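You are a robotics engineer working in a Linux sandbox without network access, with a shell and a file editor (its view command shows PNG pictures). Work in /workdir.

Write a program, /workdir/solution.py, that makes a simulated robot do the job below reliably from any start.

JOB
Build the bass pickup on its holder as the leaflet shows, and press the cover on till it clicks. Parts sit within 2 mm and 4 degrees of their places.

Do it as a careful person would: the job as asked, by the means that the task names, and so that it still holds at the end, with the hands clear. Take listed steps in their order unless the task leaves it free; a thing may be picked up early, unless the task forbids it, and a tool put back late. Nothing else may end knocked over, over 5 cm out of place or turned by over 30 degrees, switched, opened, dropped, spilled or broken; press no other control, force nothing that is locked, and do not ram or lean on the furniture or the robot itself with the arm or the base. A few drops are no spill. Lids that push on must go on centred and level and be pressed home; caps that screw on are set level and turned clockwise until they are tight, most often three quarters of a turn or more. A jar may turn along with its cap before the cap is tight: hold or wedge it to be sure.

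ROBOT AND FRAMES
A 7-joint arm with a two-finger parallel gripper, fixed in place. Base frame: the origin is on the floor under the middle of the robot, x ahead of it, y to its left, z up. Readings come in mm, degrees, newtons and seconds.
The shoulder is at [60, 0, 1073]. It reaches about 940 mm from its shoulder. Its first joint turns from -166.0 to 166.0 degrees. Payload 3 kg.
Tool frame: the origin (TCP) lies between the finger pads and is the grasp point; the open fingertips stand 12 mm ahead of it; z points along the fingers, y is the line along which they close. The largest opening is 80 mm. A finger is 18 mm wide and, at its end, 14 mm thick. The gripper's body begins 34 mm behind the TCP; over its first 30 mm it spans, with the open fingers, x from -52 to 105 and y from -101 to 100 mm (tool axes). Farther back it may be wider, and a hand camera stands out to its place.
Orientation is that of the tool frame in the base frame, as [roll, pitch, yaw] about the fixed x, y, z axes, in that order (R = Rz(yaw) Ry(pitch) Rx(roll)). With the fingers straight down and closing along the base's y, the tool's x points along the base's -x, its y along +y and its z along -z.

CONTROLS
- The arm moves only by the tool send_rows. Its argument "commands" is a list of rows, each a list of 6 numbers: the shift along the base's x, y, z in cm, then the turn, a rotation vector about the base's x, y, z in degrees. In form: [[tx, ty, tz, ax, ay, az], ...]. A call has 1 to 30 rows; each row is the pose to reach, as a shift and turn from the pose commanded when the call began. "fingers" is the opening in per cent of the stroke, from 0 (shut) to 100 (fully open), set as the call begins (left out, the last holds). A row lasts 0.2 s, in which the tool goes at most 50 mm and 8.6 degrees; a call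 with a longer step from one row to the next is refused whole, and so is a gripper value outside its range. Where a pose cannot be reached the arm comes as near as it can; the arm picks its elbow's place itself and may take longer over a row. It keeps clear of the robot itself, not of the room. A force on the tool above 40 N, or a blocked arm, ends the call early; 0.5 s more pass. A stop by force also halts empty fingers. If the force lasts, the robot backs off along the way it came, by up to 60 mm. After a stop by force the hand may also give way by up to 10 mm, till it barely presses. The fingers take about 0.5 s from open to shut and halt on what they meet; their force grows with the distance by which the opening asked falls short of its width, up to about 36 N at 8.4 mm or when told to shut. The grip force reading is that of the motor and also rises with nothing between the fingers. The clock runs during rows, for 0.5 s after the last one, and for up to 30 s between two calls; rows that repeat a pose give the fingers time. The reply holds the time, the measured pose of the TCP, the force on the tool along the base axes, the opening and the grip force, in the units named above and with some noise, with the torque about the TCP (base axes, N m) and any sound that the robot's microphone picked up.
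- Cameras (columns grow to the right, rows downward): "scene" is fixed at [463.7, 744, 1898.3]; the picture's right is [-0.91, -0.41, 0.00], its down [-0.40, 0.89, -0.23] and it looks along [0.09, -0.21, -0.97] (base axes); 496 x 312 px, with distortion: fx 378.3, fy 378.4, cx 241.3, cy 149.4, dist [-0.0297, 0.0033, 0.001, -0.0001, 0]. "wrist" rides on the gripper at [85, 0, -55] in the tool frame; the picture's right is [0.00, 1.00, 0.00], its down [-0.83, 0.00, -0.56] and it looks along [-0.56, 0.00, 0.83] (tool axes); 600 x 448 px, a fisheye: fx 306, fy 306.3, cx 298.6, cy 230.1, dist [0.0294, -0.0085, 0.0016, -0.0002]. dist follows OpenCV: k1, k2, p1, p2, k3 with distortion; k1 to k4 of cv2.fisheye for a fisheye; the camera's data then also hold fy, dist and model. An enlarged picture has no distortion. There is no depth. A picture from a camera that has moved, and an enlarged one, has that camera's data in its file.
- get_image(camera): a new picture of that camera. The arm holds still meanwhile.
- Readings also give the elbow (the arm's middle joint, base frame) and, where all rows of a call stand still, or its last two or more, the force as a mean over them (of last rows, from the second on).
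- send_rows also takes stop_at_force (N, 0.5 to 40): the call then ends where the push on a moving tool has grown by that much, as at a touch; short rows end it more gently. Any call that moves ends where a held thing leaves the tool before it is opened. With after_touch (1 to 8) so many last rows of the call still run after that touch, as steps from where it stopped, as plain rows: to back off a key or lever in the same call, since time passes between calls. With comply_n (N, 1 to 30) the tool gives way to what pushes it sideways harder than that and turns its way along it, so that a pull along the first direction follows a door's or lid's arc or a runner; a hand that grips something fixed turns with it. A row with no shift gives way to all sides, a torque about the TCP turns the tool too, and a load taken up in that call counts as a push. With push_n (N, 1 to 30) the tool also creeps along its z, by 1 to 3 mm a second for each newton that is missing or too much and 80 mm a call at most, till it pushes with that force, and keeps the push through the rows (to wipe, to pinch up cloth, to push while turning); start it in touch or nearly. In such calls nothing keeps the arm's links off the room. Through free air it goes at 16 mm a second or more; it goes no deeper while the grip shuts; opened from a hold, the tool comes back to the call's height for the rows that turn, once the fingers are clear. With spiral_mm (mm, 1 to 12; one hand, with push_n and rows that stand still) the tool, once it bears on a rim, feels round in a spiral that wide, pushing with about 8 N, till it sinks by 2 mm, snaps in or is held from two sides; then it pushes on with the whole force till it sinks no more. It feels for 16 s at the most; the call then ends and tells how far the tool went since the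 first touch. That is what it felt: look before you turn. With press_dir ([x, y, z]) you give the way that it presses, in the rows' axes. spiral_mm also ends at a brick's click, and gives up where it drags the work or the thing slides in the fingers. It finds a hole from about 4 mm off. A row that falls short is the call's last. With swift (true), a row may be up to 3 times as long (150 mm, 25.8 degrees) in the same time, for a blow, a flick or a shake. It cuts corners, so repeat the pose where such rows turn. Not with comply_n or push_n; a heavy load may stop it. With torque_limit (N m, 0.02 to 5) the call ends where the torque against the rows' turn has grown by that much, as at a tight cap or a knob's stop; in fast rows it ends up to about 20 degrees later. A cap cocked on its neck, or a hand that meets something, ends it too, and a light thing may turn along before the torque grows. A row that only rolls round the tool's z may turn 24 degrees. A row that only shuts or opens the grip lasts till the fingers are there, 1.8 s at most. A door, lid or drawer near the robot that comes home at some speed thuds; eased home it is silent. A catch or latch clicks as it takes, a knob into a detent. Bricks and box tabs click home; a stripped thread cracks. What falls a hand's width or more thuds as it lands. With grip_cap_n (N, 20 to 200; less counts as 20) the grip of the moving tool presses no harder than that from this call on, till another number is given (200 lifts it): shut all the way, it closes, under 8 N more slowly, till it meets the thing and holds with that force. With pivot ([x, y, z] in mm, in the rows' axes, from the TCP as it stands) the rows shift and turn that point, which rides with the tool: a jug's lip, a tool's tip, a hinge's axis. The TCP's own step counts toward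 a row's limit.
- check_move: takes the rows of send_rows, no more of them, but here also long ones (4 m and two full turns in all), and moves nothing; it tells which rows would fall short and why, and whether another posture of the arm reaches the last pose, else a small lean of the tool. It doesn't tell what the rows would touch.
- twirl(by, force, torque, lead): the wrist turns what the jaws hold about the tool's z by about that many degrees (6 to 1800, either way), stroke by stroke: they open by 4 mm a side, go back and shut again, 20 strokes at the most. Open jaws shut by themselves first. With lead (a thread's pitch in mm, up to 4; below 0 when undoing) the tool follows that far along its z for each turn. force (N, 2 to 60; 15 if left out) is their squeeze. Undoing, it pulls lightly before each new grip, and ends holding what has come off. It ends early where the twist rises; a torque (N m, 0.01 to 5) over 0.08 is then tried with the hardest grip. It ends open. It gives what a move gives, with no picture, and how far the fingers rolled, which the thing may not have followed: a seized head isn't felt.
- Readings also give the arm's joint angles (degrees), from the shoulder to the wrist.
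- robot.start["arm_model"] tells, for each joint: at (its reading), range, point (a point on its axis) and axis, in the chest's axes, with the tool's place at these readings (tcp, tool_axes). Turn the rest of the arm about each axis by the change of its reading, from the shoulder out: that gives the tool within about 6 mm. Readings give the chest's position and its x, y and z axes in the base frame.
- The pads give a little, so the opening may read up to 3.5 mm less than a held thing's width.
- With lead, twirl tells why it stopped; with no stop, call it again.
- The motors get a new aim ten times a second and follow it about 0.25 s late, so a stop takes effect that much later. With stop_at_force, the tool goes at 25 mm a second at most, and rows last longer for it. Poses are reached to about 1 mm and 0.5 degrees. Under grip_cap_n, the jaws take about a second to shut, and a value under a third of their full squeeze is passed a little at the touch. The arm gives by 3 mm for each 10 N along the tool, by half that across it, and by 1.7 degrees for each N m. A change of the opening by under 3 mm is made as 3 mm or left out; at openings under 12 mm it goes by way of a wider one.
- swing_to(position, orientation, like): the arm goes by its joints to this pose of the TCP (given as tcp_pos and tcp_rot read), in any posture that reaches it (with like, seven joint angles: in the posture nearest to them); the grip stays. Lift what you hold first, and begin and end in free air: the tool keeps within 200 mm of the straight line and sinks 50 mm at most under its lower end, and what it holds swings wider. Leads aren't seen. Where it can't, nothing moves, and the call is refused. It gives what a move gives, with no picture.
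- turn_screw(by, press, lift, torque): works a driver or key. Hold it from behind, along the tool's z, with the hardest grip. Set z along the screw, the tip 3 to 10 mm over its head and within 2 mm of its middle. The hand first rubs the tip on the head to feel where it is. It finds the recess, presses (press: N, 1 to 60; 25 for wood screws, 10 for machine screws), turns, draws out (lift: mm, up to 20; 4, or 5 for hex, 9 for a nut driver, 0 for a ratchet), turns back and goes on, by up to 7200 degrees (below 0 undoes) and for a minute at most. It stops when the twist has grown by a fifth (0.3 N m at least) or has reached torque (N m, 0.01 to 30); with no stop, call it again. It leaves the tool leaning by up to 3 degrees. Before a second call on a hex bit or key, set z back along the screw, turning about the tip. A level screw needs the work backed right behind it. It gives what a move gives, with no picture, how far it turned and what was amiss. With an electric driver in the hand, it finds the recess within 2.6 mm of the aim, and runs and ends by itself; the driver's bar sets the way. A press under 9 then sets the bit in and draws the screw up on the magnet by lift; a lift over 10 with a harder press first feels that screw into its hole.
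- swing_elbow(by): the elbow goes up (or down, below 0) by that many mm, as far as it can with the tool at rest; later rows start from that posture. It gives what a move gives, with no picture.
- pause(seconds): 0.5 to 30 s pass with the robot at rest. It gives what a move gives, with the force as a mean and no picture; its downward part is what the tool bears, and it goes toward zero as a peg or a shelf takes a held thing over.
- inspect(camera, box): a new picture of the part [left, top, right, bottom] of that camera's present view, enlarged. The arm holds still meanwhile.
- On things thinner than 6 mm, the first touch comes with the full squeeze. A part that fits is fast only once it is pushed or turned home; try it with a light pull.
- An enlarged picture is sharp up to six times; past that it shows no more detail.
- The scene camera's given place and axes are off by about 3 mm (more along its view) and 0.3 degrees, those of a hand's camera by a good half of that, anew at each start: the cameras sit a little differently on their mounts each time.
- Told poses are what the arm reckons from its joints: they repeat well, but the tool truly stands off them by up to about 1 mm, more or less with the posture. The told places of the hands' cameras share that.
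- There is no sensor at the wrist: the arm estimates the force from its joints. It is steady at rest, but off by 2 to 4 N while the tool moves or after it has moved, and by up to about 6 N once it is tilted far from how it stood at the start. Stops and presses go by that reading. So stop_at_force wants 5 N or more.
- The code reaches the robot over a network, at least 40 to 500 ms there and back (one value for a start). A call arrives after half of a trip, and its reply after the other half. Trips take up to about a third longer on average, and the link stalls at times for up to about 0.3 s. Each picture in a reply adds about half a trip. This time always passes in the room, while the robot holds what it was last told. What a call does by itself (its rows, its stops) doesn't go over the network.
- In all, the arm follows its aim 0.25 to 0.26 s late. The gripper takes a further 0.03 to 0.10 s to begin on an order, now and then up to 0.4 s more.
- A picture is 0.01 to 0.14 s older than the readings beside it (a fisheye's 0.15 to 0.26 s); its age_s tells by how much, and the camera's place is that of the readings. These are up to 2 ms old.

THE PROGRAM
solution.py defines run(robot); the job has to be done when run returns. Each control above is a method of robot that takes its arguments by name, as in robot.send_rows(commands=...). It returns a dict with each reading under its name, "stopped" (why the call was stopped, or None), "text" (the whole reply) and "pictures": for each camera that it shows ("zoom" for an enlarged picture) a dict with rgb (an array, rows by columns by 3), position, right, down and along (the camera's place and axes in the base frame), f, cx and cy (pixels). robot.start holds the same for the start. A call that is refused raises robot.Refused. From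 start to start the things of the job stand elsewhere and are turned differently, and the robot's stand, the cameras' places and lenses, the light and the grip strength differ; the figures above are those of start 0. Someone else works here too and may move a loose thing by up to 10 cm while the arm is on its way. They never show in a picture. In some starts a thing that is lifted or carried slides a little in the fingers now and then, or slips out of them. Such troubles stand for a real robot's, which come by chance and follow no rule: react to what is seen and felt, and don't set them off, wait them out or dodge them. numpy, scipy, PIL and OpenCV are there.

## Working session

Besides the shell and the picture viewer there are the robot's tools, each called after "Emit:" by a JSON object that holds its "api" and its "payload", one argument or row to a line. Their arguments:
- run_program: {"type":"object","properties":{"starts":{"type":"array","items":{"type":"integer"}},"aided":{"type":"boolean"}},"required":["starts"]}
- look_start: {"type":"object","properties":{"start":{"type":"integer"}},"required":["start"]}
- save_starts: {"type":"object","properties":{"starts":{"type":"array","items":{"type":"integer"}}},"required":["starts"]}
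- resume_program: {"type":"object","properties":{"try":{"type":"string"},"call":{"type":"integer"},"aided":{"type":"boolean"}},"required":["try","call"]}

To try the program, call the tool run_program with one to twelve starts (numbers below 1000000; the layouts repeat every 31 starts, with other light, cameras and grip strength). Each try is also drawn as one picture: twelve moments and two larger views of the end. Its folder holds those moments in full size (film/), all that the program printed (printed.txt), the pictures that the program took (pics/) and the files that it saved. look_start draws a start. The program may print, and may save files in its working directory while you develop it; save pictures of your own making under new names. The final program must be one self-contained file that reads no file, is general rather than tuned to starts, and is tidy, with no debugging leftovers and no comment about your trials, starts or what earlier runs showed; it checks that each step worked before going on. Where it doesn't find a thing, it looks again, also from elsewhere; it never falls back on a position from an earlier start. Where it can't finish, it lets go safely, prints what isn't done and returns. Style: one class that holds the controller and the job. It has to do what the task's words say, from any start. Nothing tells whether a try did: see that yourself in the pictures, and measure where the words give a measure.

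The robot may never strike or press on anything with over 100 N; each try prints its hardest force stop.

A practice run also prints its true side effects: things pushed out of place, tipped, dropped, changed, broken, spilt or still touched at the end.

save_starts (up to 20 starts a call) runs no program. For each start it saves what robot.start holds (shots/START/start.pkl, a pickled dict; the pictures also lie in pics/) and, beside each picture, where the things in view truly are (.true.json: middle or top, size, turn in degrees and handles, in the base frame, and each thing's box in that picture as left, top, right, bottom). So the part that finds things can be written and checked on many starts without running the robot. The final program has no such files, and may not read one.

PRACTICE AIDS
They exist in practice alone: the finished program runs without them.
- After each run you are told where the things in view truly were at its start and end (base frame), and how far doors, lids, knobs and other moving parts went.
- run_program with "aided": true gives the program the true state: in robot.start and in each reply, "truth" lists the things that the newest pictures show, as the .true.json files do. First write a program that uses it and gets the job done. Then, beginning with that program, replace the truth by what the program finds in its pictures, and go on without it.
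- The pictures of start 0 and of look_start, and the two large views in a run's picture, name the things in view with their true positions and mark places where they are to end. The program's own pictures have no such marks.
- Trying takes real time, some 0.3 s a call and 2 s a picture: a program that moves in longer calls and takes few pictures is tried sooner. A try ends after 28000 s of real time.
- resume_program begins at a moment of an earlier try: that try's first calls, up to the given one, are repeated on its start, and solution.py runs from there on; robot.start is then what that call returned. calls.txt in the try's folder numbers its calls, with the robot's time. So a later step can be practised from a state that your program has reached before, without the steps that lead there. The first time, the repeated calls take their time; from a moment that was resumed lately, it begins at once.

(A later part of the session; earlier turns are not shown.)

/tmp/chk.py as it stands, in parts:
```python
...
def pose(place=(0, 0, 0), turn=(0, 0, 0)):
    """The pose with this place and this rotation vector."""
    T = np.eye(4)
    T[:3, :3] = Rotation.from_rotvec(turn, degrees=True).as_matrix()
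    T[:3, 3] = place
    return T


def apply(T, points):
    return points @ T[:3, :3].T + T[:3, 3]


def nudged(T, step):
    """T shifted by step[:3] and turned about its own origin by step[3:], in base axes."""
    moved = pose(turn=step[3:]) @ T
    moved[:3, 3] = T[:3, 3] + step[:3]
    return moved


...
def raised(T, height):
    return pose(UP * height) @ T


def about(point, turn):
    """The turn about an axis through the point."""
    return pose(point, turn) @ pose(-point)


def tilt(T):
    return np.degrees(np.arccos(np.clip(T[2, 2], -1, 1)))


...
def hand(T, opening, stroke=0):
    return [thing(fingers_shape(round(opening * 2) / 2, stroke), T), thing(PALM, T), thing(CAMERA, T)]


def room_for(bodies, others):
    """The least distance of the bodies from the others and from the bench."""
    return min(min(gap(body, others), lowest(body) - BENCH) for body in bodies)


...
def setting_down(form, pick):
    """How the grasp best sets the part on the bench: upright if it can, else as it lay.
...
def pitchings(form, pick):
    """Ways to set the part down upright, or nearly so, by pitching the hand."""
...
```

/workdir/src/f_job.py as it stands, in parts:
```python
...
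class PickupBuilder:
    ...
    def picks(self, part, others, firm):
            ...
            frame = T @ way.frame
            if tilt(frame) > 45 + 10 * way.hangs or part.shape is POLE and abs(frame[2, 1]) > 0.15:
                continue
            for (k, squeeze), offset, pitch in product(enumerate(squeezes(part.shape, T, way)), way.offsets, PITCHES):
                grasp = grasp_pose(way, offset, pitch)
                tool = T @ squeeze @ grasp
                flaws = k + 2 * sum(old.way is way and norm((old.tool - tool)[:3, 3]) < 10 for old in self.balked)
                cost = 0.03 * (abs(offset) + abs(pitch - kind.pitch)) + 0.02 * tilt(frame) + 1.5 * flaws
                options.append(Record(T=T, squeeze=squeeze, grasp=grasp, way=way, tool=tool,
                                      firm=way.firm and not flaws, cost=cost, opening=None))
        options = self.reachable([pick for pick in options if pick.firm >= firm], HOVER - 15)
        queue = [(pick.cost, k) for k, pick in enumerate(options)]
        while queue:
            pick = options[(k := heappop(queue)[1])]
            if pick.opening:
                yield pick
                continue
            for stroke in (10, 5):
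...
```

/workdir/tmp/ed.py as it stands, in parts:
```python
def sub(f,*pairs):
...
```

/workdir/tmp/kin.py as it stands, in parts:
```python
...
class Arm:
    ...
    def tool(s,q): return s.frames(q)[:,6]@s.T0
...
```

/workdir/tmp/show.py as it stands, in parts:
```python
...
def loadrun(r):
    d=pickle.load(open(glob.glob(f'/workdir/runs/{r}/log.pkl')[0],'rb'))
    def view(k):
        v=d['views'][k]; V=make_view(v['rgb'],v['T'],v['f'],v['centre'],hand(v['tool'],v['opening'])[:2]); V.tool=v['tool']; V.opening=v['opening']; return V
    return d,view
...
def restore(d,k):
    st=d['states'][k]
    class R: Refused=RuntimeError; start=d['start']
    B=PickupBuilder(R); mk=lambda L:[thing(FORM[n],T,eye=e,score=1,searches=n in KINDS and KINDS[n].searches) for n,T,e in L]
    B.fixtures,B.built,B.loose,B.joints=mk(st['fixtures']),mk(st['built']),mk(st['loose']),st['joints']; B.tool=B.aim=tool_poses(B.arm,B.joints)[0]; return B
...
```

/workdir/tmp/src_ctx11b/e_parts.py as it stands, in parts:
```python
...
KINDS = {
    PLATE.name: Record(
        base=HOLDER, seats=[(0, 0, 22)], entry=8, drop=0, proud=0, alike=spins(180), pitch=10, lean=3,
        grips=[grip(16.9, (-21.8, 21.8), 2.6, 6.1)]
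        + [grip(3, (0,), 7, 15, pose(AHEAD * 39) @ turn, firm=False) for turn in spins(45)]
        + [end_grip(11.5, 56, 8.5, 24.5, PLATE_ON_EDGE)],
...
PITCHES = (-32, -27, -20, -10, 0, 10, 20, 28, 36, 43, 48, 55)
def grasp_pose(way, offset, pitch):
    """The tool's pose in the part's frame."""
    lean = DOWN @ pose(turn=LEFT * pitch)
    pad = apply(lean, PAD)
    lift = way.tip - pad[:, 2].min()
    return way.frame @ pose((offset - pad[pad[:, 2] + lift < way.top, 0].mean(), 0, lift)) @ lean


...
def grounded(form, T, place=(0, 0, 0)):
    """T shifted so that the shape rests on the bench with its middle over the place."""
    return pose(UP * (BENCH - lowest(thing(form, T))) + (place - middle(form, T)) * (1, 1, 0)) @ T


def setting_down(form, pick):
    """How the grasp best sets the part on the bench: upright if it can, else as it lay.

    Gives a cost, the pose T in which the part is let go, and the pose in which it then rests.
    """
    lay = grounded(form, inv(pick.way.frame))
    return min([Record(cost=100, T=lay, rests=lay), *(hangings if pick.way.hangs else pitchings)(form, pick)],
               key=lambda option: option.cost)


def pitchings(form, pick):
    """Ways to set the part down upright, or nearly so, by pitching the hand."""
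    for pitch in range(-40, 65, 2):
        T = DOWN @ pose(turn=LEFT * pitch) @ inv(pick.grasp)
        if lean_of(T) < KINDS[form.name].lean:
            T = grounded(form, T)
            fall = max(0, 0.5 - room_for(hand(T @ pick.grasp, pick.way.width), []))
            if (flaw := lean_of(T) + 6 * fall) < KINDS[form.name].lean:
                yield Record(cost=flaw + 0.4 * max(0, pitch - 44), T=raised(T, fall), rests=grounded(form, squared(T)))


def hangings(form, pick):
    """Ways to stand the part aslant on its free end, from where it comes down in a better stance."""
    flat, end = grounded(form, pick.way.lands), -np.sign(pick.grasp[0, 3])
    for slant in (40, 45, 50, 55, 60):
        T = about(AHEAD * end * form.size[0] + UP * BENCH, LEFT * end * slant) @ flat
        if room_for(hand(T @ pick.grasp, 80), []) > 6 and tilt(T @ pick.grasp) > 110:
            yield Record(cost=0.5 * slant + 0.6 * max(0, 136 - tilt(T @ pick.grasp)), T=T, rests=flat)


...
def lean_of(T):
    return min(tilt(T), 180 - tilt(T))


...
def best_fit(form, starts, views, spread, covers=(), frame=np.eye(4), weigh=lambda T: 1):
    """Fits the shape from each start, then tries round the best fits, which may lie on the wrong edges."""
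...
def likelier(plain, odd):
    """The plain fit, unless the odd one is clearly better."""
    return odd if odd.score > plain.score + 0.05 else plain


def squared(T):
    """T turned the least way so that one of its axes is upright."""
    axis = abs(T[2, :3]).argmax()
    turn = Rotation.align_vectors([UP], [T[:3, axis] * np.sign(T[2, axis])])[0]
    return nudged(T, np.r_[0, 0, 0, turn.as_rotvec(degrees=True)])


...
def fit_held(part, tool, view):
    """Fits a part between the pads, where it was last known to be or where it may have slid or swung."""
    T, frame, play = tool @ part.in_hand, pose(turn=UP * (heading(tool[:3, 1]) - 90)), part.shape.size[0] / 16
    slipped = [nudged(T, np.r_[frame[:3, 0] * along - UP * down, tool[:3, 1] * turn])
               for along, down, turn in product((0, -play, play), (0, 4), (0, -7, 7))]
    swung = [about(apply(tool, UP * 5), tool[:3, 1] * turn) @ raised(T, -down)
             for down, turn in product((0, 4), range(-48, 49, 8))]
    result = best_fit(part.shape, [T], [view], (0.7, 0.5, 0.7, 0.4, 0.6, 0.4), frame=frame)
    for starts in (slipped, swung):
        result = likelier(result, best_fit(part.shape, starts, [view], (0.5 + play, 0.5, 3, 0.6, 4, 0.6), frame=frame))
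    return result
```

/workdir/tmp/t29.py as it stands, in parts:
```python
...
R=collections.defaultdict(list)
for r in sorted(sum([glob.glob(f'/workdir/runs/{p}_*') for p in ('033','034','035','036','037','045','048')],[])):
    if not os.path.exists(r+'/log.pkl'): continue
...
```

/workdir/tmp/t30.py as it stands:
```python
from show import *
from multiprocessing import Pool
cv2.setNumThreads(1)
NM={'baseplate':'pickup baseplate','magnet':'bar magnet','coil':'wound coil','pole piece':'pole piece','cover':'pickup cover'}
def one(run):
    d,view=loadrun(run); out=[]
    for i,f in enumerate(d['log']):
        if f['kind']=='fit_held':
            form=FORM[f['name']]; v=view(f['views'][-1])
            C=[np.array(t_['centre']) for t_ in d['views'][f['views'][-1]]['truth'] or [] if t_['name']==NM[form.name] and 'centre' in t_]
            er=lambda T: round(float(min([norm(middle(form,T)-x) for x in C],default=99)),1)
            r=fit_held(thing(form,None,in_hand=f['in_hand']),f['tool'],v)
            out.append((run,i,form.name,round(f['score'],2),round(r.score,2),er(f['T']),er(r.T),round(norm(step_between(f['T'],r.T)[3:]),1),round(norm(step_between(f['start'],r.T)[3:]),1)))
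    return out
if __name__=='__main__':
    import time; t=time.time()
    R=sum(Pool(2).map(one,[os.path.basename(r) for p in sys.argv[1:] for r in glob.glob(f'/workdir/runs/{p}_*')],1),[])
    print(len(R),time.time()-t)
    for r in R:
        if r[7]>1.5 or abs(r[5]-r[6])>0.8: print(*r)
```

```bash
cd /workdir/tmp; cat > t32.py <<'E'
from show import *
d,view=loadrun('053_start268'); B=restore(d,22)
f=d['log'][60]; in_hand=inv(f['tool'])@f['T']
way=KINDS[POLE.name].grips[0]
pick=Record(way=way,grasp=inv(in_hand))
s=setting_down(POLE,pick); print(s.cost, tilt(s.T), (s.T@pick.grasp).round(2), room_for(hand(s.T@pick.grasp,9.5),[]))
print([(o.cost) for o in pitchings(POLE,pick)])
E
python t32.py; sed -i "s/('033','034','035','036','037','045','048')/('048','053')/" t29.py; python t29.py
```

```text
100 0.0 [[ 2.1000e-01  0.0000e+00  9.8000e-01 -7.1700e+00]
 [-0.0000e+00 -1.0000e+00  0.0000e+00 -7.0000e-02]
 [ 9.8000e-01 -0.0000e+00 -2.1000e-01  9.2419e+02]
 [ 0.0000e+00  0.0000e+00  0.0000e+00  1.0000e+00]] -19.77932800784322
[]
baseplate 65 pcts [0.43 0.46 0.49 0.51] below SEEN 0
  low 0.4 053_start264 3 0.1 0.1 [0.3, -0.2, -0.1]
  low 0.45 048_start262 2 0.3 0.1 [-0.3, 0.5, -0.2]
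  low 0.45 053_start263 3 0.8 0.4 [0.3, 0.1, 0.5]
  low 0.46 048_start261 96 0.2 0.3 [-0.8, -0.3, -0.6]
  low 0.46 053_start264 5 0.4 0.2 [-0.2, -0.1, -0.5]
  low 0.46 053_start273 3 0.1 0.1 [-0.1, -0.5, -1.4]
  low 0.47 048_start256 3 0.2 0.2 [0.1, 0.9, -0.4]
  turn 0.5 053_start266 2 0.7 1.0 [-0.3, -0.1, -1.4]
  turn 0.49 048_start255 2 0.3 0.7 [-0.0, 0.3, -0.0]
  turn 0.53 053_start268 2 1.1 0.5 [-0.1, -0.5, -0.5]
  turn 0.45 053_start263 3 0.8 0.4 [0.3, 0.1, 0.5]
  err 0.5 053_start266 3 0.2 0.1 [-1.1, 0.9, -1.3]
  err 0.53 048_start259 4 0.1 0.1 [0.3, -0.9, -1.3]
  err 0.46 053_start273 3 0.1 0.1 [-0.1, -0.5, -1.4]
  err 0.5 053_start266 2 0.7 1.0 [-0.3, -0.1, -1.4]
magnet 88 pcts [0.63 0.66 0.75 0.8 ] below SEEN 0
  low 0.62 053_start266 17 0.1 0.1 [-0.2, 0.4, -1.0]
  low 0.63 048_start242 19 2.3 1.6 [0.5, 0.5, 2.1]
  low 0.63 053_start272 17 0.0 0.1 [0.0, 0.3, -0.7]
  low 0.64 048_start253 19 0.4 0.3 [0.5, -0.1, -0.0]
  low 0.65 048_start242 22 0.1 0.1 [1.1, 0.6, 0.9]
  low 0.68 048_start253 24 0.1 0.0 [0.2, 0.3, -1.3]
  low 0.68 053_start263 10 0.1 0.1 [0.4, -0.8, -0.8]
  turn 0.78 048_start260 11 1.4 7.5 [-0.5, 0.5, 0.7]
  turn 0.75 048_start253 16 2.1 4.5 [0.3, -0.5, 2.6]
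  turn 0.71 048_start257 9 1.1 4.4 [0.4, 0.5, 0.3]
  turn 0.81 053_start263 11 0.7 4.3 [0.7, 0.0, -1.3]
  err 0.75 048_start253 16 2.1 4.5 [0.3, -0.5, 2.6]
  err 0.88 053_start266 10 0.8 0.9 [-0.5, -1.2, -2.1]
  err 0.63 048_start242 19 2.3 1.6 [0.5, 0.5, 2.1]
  err 0.84 053_start265 17 0.1 0.9 [-0.8, 0.8, -1.7]
coil 66 pcts [0.45 0.46 0.52 0.55] below SEEN 0
  low 0.44 053_start267 28 1.0 0.2 [-0.0, -0.4, 1.1]
  low 0.45 048_start259 16 0.6 0.1 [0.0, -0.9, -0.6]
  low 0.45 048_start260 23 0.1 0.1 [-0.0, 0.3, 0.1]
  low 0.46 048_start258 18 0.1 0.1 [-0.3, 0.7, -0.1]
  low 0.47 053_start264 21 0.0 0.1 [-0.1, -0.4, -0.4]
  low 0.48 048_start253 31 0.1 0.1 [-0.0, -0.1, -0.2]
  low 0.48 048_start261 119 0.2 0.0 [-1.0, -0.3, -0.3]
  turn 0.6 048_start257 23 1.3 2.0 [-0.6, 0.3, -0.1]
  turn 0.5 048_start256 19 3.4 1.8 [-1.0, 0.2, -0.9]
  turn 0.5 048_start259 18 3.4 1.6 [-1.5, -0.4, -2.2]
  turn 0.55 048_start242 35 1.9 0.9 [-0.1, -0.3, -1.5]
  err 0.5 048_start259 18 3.4 1.6 [-1.5, -0.4, -2.2]
  err 0.54 053_start267 31 0.1 0.0 [-0.8, -0.3, 1.5]
  err 0.56 053_start267 29 2.0 0.5 [-1.4, 0.1, 1.0]
  err 0.54 053_start267 33 0.0 0.0 [-0.8, 0.2, 1.5]
pole piece 251 pcts [0.57 0.62 0.73 0.81] below SEEN 0
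  low 0.5 053_start266 46 0.2 0.0 [-0.8, -0.1, -1.1]
  low 0.56 053_start268 57 1.6 0.9 [-0.7, 0.7, -1.8]
  low 0.57 048_start255 30 0.1 0.0 [-0.3, 0.5, -0.2]
  low 0.57 053_start266 47 0.1 0.0 [-0.2, 0.4, -0.4]
  low 0.58 048_start261 144 0.6 0.3 [-0.5, 0.2, -0.8]
  low 0.58 053_start266 30 1.1 1.1 [-0.6, 0.5, -0.3]
  low 0.58 053_start268 58 0.6 0.2 [-0.7, 0.5, -0.7]
  turn 0.7 053_start268 60 16.4 51.1 [-9.4, 0.6, 1.1]
  turn 0.59 048_start261 124 0.7 7.0 [2.9, -1.5, 0.1]
  turn 0.64 048_start257 55 0.6 6.9 [-0.5, 2.4, -0.3]
  turn 0.7 048_start254 45 1.2 3.5 [-0.1, 0.6, -0.2]
  err 0.7 053_start268 60 16.4 51.1 [-9.4, 0.6, 1.1]
  err 0.59 048_start261 124 0.7 7.0 [2.9, -1.5, 0.1]
  err 0.65 053_start261 50 0.7 0.3 [1.1, 0.6, -2.3]
  err 0.64 048_start257 55 0.6 6.9 [-0.5, 2.4, -0.3]
cover 65 pcts [0.22 0.36 0.39 0.44] below SEEN 3
  low 0.17 048_start261 52 0.4 6.2 [-0.4, 1.1, 11.6]
  low 0.25 048_start261 54 8.4 9.9 [-0.6, 0.4, 1.4]
  low 0.32 048_start258 51 0.2 0.2 [-0.1, -0.2, -0.4]
  low 0.36 048_start261 64 0.1 0.1 [-0.3, -1.0, -0.6]
  low 0.37 048_start261 56 4.4 6.0 [-0.0, -1.3, -1.0]
  low 0.37 053_start265 69 0.4 0.3 [-0.4, -0.6, -0.9]
  low 0.37 053_start270 59 0.2 0.1 [0.1, 0.1, -0.6]
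  turn 0.25 048_start261 54 8.4 9.9 [-0.6, 0.4, 1.4]
  turn 0.17 048_start261 52 0.4 6.2 [-0.4, 1.1, 11.6]
  turn 0.37 048_start261 56 4.4 6.0 [-0.0, -1.3, -1.0]
  turn 0.38 053_start272 63 0.7 0.6 [-0.5, 1.0, -1.0]
  err 0.17 048_start261 52 0.4 6.2 [-0.4, 1.1, 11.6]
  err 0.47 048_start261 66 0.3 0.1 [-1.4, -1.2, -0.7]
  err 0.4 048_start261 60 0.1 0.0 [-0.3, -1.7, -0.5]
  err 0.44 053_start266 62 0.2 0.2 [-0.7, 0.4, -1.5]
```

```bash
cd /workdir/tmp; cat > e1.py <<'E'
from ed import sub
sub('e_parts',
('''    result = best_fit(part.shape, [T], [view], (0.7''','''    return result
'''),
'''    still = best_fit(part.shape, [T], [view], (0.7, 0.5, 0.7, 0.4, 0.6, 0.4), frame=frame)
    slipped, swung = (best_fit(part.shape, starts, [view], (0.5 + play, 0.5, 3, 0.6, 4, 0.6), frame=frame)
                      for starts in (slips, swings))
    result = likelier(still, slipped)
''',
'''    return result

''','''    return swung if swung.score > 1.4 * result.score else result

''',
'    slipped = [nudged(T, np.r_[frame[:3, 0] * along - UP * down, tool[:3, 1] * turn])\n               for','    slips = [nudged(T, np.r_[frame[:3, 0] * along - UP * down, tool[:3, 1] * turn])\n             for',
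'    swung = [about(apply(tool, UP * 5), tool[:3, 1] * turn) @ raised(T, -down)\n             for','    swings = [about(apply(tool, UP * 5), tool[:3, 1] * turn) @ raised(T, -down)\n              for',
('''def setting_down(form, pick):''','''def hangings(form, pick):'''),
'''def setting_down(form, pick):
    """How the grasp best sets the part on the bench: upright if it can, else with the hand pitched as it took it.

    Gives a cost, the pose T in which the part is let go, and the pose in which it then rests.
    """
    as_taken = lowered(form, pick, pick.pitch, cost=100)
    return min([as_taken, *(hangings if pick.way.hangs else pitchings)(form, pick)], key=lambda option: option.cost)


def lowered(form, pick, pitch, cost):
    """The setting down with the hand at this pitch. The part falls the last bit if the fingers reach below it."""
    T = grounded(form, DOWN @ pose(turn=LEFT * pitch) @ inv(pick.grasp))
    fall = max(0, 0.5 - room_for(hand(T @ pick.grasp, pick.way.width), []))
    return Record(cost=cost + 6 * fall, T=raised(T, fall), rests=grounded(form, squared(T)))


def pitchings(form, pick):
    """Ways to set the part down upright, or nearly so, by pitching the hand."""
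    most = KINDS[form.name].lean
    for pitch in range(-40, 65, 2):
        lean = lean_of(DOWN @ pose(turn=LEFT * pitch) @ inv(pick.grasp))
        if lean < most and (option := lowered(form, pick, pitch, lean)).cost < most:
            option.cost += 0.4 * max(0, pitch - 44)
            yield option


''')
sub('f_job','''options.append(Record(T=T, squeeze=squeeze, grasp=grasp, way=way, tool=tool,
''','''options.append(Record(T=T, squeeze=squeeze, grasp=grasp, way=way, pitch=pitch, tool=tool,
''')
E
python e1.py; tail -18 ../src/e_parts.py
cat > t32.py <<'E'
from show import *
d,view=loadrun('053_start268'); B=restore(d,22)
f=d['log'][60]; in_hand=inv(f['tool'])@f['T']
way=KINDS[POLE.name].grips[0]
pick=Record(way=way,grasp=inv(in_hand),pitch=28)
s=setting_down(POLE,pick); print(s.cost, tilt(s.T), (s.T@pick.grasp).round(2), room_for(hand(s.T@pick.grasp,9.5),[]), tilt(s.rests))
# unswung: same as lying
for form in (PLATE,MAGNET,COIL,POLE,COVER):
  for way in KINDS[form.name].grips:
    worst=0; wc=0
    for pitch in PITCHES:
        pick=Record(way=way,pitch=pitch,grasp=grasp_pose(way,way.offsets[0],pitch))
        o=lowered(form,pick,pitch,100); lay=grounded(form,inv(way.frame))
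        worst=max(worst,abs(o.rests-lay).max()); 
        if o.cost>100: print('   fall',form.name,way.width,pitch,round((o.cost-100)/6,1))
    print(form.name,way.width,round(worst,4))
E
python t32.py; python t30.py 053
```

```text
    score = max(agreement_with(view, form, result.T, covers) for view in views)
    return Record(T=result.T, score=score * weigh(result.T))


def fit_held(part, tool, view):
    """Fits a part between the pads, where it was last known to be or where it may have slid or swung."""
    T, frame, play = tool @ part.in_hand, pose(turn=UP * (heading(tool[:3, 1]) - 90)), part.shape.size[0] / 16
    slips = [nudged(T, np.r_[frame[:3, 0] * along - UP * down, tool[:3, 1] * turn])
             for along, down, turn in product((0, -play, play), (0, 4), (0, -7, 7))]
    swings = [about(apply(tool, UP * 5), tool[:3, 1] * turn) @ raised(T, -down)
              for down, turn in product((0, 4), range(-48, 49, 8))]
    still = best_fit(part.shape, [T], [view], (0.7, 0.5, 0.7, 0.4, 0.6, 0.4), frame=frame)
    slipped, swung = (best_fit(part.shape, starts, [view], (0.5 + play, 0.5, 3, 0.6, 4, 0.6), frame=frame)
                      for starts in (slips, swings))
    result = likelier(still, slipped)
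    return swung if swung.score > 1.4 * result.score else result


100 50.03576980519717 [[ 8.8000e-01  0.0000e+00  4.7000e-01  6.6300e+00]
 [ 0.0000e+00 -1.0000e+00 -0.0000e+00  1.0000e-02]
 [ 4.7000e-01  0.0000e+00 -8.8000e-01  9.2413e+02]
 [ 0.0000e+00  0.0000e+00  0.0000e+00  1.0000e+00]] 9.403252583609401 90.00000000000004
   fall baseplate 16.9 55 3.4
baseplate 16.9 0.0
baseplate 3 0.0
baseplate 3 0.0
baseplate 3 0.0
baseplate 3 0.0
baseplate 3 0.0
baseplate 3 0.0
baseplate 3 0.0
baseplate 3 0.0
baseplate 11.5 0.0
   fall magnet 12.5 55 5.2
magnet 12.5 0.0
   fall magnet 12.5 55 5.2
magnet 12.5 0.0
   fall magnet 64 55 5.2
magnet 64 0.0
   fall magnet 64 55 4.0
magnet 64 0.0
   fall magnet 6 55 3.0
magnet 6 0.0
   fall coil 25 55 5.2
coil 25 0.0
coil 13.8 0.0
pole piece 9.5 0.0
   fall pole piece 9.5 55 5.2
pole piece 9.5 0.0
cover 30.8 0.0
cover 23.4 0.0
cover 30.8 0.0
cover 30.8 0.0
306 132.67583107948303
053_start268 60 pole piece 0.7 0.63 9.5 1.7 50.6 0.5
```

```bash
cd /workdir/tmp; python t30.py 048; cp -r ../src src_ctx12a; cd ..; cat src/*.py | awk 'length>120' | wc -l; grep -n "survey\|!!" runs/053_start268/log.txt | cut -c1-260 | head -40
```

```text
229 105.69085812568665
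048_start261 52 cover 0.17 0.49 11.7 0.9 23.5 17.4
048_start261 54 cover 0.25 0.39 1.6 0.8 3.0 12.9
0
5:21 survey v3 cove[697.9 566.2 900.0 h18.9 t0.0]0.35 pole[461.8 459.0 900.0 h-0.0 t0.0]0.35 pole[691.3 497.0 900.0 h0.0 t0.0]0.34 pole[423.9 408.1 900.0 h-0.0 t0.0]0.34 pole[515.7 557.4 903.0 h-0.0 t0.0]0.13 coil[630.2 419.7 900.0 h74.5 t0.1]0.13 magn[334.1 4
159:474 !! Trying again: the pole piece is not where it was.
164:501 survey v51 cove[697.7 566.2 900.0 h19.0 t0.0]0.34 pole[515.5 464.6 903.0 h-0.0 t0.0]0.10
171:514 !! Trying again: the pole piece is not where it was.
179:547 survey v57 cove[699.9 565.8 900.1 h18.8 t0.1]0.33 pole[534.0 658.3 900.0 h-0.0 t0.0]0.13
186:561 !! Trying again: the pole piece is not where it was.
193:585 survey v63 cove[698.1 565.8 900.0 h18.9 t0.1]0.34 pole[413.5 439.6 904.7 h179.0 t90.0]0.11
216:657 !! put_down pole piece
238:730 !! Trying again: the pole piece has slid in the fingers.
240:733 !! put_down pole piece
241:733 !! Giving up: there is no free spot for the pole piece. Not done: seat the pole piece, seat the cover, press the cover home.
242:733 !! put_down pole piece
245:742 !! built 6 real 2185s cpu 342s views 78
```

```bash
cd /workdir; sed -n 5,5p runs/053_start268/log.txt; sed -n 74,200p runs/053_start268/log.txt | grep -v "swing\|feel left\|lined" | cut -c1-190
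```

```text
21 survey v3 cove[697.9 566.2 900.0 h18.9 t0.0]0.35 pole[461.8 459.0 900.0 h-0.0 t0.0]0.35 pole[691.3 497.0 900.0 h0.0 t0.0]0.34 pole[423.9 408.1 900.0 h-0.0 t0.0]0.34 pole[515.7 557.4 903.0 h-0.0 t0.0]0.13 coil[630.2 419.7 900.0 h74.5 t0.1]0.13 magn[334.1 425.3 917.0 h38.2 t0.0]0.28 base[569.3 404.6 914.0 h18.6 t0.0]0.20
240  fit#22 _fit base v[25, 26] 0.53 [515.1 512.0 921.8 h-179.8 t0.2] d [-0.1  0.  -0.1  0.  -0.   0. ] E [ 0.9 -0.  -0.1]
260  fit#23 rest coil v[27] 0.62 [515.6 512.4 930.1 h179.9 t0.1] d [-0.5 -0.4  0.4 -0.2 -0.1 -0.3] E [ 0.4 -0.4 -0.1]
260 SITS coil True
260 -- advance 3
260 plan st7 pole piece ('[462.2 460.7 925.1 h-105.0 t160.0]', 'w', 9.5, 'p', 20, 1.0, 19.5)
272  fit#24 rest pole v[28, 29] 0.81 [462.1 460.2 899.6 h-0.3 t0.0] d [-1.2  0.  -0.4  0.  -0.  -0.3] E [-0.2  0.1  0.2]
272 plan st8 pole piece ('[462.6 461.9 924.7 h-105.0 t160.0]', 'w', 9.5, 'p', 20, 0.8, 19.5)
300  fit#25 rest pole v[29, 30] 0.76 [462.1 460.5 899.2 h-105.1 t0.1] d [-0.2 -0.1 -0.4  0.  -0.  -0.2] E [-0.5 -0.  -0.3]
307  fit#26 held pole v[31] 0.70 [462.2 459.8 954.3 h-105.0 t0.2] d [ 0.   0.   0.1  0.  -0.1  0. ] E [ 0.1  0.3 -1.2]
307 TOOK pole piece w 8.2
312  fit#27 held pole v[32] 0.71 [487.5 540.7 964.2 h179.9 t0.3] d [ 0.  0.  0.  0. -0.  0.] E [-0.6  0.3 -1.3]
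312  fit#28 _fit coil v[32] 0.63 [515.7 512.4 930.3 h179.8 t0.0] d [-0.1  0.1  0.1 -0.   0.  -0. ] E [ 0.3 -0.4  0. ]
317  fit#29 held pole v[33] 0.70 [487.2 512.2 948.6 h179.9 t0.2] d [0.3 0.  0.5 0.1 0.  0. ] E [-0.3 -0.2  0.2]
317  fit#30 _fit coil v[32, 33] 0.52 [515.7 512.3 930.2 h179.8 t0.0] d [-0.  0. -0. -0.  0. -0.] E [ 0.3 -0.3 -0. ]
327  fit#31 rest pole v[34] 0.81 [487.3 512.4 930.0 h179.8 t0.0] d [-0.1  0.1 -0.2  0.  -0.   0. ] E [-0.3 -0.4 -0.4]
327 SITS pole piece True
327 -- advance 4
327 plan st9 pole piece ('[687.3 494.7 925.5 h30.0 t152.0]', 'w', 9.5, 'p', 28, 1.5, 19.5)
344  fit#32 rest pole v[35, 36] 0.76 [691.7 498.1 900.7 h0.0 t0.0] d [ 0.9  0.7  0.7 -0.   0.  -0. ] E [-0.2  0.3  1.2]
344 plan st10 pole piece ('[687.7 495.8 926.2 h30.0 t152.0]', 'w', 9.5, 'p', 28, 1.0, 19.5)
368    sent [  0.   0. -22.] err [ 0.3 -0.  -0.2] q [  36   43    2   86  -13   24 -162] room 24 F [-0.2  1.2 -1.2]
369  fit#33 rest pole v[36, 37] 0.82 [691.7 498.0 899.9 h29.7 t0.0] d [-0.1 -0.1 -0.8  0.  -0.1 -0.3] E [-0.3  0.2  0.4]
372    sent [-0.1 -0.1 -2.8] err [0.2 0.  0.1] q [  36   43    2   86  -13   24 -162] room 23 F [-1.1  1.  -0.6]
373    sent [0. 0. 0.] err [ 0.2  0.  -0. ] q [  36   43    2   86  -13   24 -162] room 23 F [-1.1  0.9 -0.6]
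374    sent [0. 0. 8.] err [ 0.3  0.2 -0.1] q [  36   43    2   86  -13   24 -162] room 27 F [-0.3  3.3 -0.8]
376  fit#34 held pole v[38] 0.77 [691.5 497.6 954.7 h30.0 t0.1] d [-0.   0.2 -0.  -0.  -0.   0. ] E [-0.2  0.8  0.2]
376 TOOK pole piece w 8.2
382  fit#35 held pole v[39] 0.85 [543.6 484.2 964.2 h-0.2 t0.3] d [-0.  0. -0. -0. -0.  0.] E [-0.4  0.2 -0.3]
382  fit#36 _fit coil v[39] 0.58 [515.2 512.8 930.3 h179.9 t0.0] d [-0.5  0.5  0.  -0.   0.   0.1] E [-0.8 -0.2  0. ]
386  fit#37 held pole v[40] 0.85 [543.4 513.0 948.3 h-0.2 t0.3] d [-0. -0. -0. -0. -0.  0.] E [-0.6 -0.  -0.1]
386  fit#38 _fit coil v[39, 40] 0.57 [515.1 512.9 930.0 h-180.0 t0.0] d [-0.1  0.1 -0.2 -0.   0.   0.1] E [-0.9 -0.1 -0.2]
396  fit#39 rest pole v[41] 0.81 [543.7 512.8 930.0 h-0.0 t0.0] d [ 0.1 -0.1 -0.1  0.  -0.  -0.1] E [-0.3 -0.2 -0.5]
396 SITS pole piece True
396 -- advance 5
396 plan st11 pole piece ('[422.5 408.9 925.5 h-30.0 t152.0]', 'w', 9.5, 'p', 28, 0.7, 19.5)
405  fit#40 rest pole v[42, 43] 0.83 [423.8 409.0 899.4 h-0.5 t0.0] d [-0.6  0.8 -0.6  0.  -0.  -0.5] E [-0.2 -0.1 -0.1]
405 plan st12 pole piece ('[422.4 409.8 924.9 h-30.0 t152.0]', 'w', 9.5, 'p', 28, 0.5, 19.5)
432  fit#41 rest pole v[43, 44] 0.82 [424.1 409.1 900.4 h-30.1 t0.0] d [ 0.3  0.2  1.1 -0.   0.  -0.1] E [0.1 0.1 1. ]
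439  fit#42 held pole v[45] 0.83 [423.9 409.1 955.2 h-30.3 t0.1] d [-0.3 -0.  -0.8 -0.  -0.1 -0. ] E [-0.2  0.1 -0.3]
439 TOOK pole piece w 7.8
442  fit#43 held pole v[46] 0.87 [505.9 484.5 964.3 h-0.1 t0.2] d [-0.  0.  0. -0. -0. -0.] E [-0.1  0.5 -0.1]
442  fit#44 _fit coil v[46] 0.62 [515.4 512.7 930.4 h-179.9 t0.1] d [ 0.3 -0.1  0.4 -0.   0.   0.1] E [-0.6 -0.3  0.2]
447  fit#45 held pole v[47] 0.87 [506.0 512.8 948.6 h0.2 t0.2] d [ 0.  0. -0. -0.  0. -0.] E [-0.9 -0.1  0.1]
447  fit#46 _fit coil v[46, 47] 0.52 [515.1 512.9 930.0 h-179.8 t0.0] d [-0.3  0.1 -0.4  0.   0.   0. ] E [-0.9 -0.1 -0.2]
462  fit#47 rest pole v[48] 0.84 [505.3 512.6 929.9 h0.2 t0.0] d [-0.2 -0.2 -0.1  0.  -0.   0. ] E [-0.7  0.6 -0.6]
462 SITS pole piece True
462 -- advance 6
462 plan st13 pole piece ('[515.7 560.4 925.8 h-90.0 t180.0]', 'w', 9.5, 'p', 0, 1.8, 19.5)
474  fit#48 rest pole v[49, 50] 0.44 [509.2 551.4 920.0 h-1.4 t90.0] d [  6.   -6.5  17.  -90.    0.6  -0.6] E [-39.3  12.8 -20. ]
474 !! Trying again: the pole piece is not where it was.
501 survey v51 cove[697.7 566.2 900.0 h19.0 t0.0]0.34 pole[515.5 464.6 903.0 h-0.0 t0.0]0.10
501 -- advance 6
501 plan st15 pole piece ('[515.5 463.0 928.5 h90.0 t152.0]', 'w', 9.5, 'p', 28, 0.9, 19.5)
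514  fit#49 rest pole v[55, 56] 0.31 [501.9 471.9 924.4 h0.9 t90.0] d [ 7.4 13.5 21.4 90.  -0.   0.2] E [-40.   -5.3 -15.6]
514 !! Trying again: the pole piece is not where it was.
547 survey v57 cove[699.9 565.8 900.1 h18.8 t0.1]0.33 pole[534.0 658.3 900.0 h-0.0 t0.0]0.13
547 -- advance 6
547 plan st17 pole piece ('[532.6 657.5 925.5 h30.0 t152.0]', 'w', 9.5, 'p', 28, 1.3, 19.5)
561  fit#50 rest pole v[61, 62] 0.19 [537.0 665.5 900.1 h-0.2 t0.0] d [ 6.2  4.8  0.1  0.  -0.  -0.2] E [ 69.7 135.9 -30.3]
561 !! Trying again: the pole piece is not where it was.
585 survey v63 cove[698.1 565.8 900.0 h18.9 t0.1]0.34 pole[413.5 439.6 904.7 h179.0 t90.0]0.11
585 -- advance 6
585 plan st19 pole piece ('[429.5 439.4 915.4 h-0.8 t153.0]', 'w', 9.5, 'p', -27, 5.7, 14.5)
```

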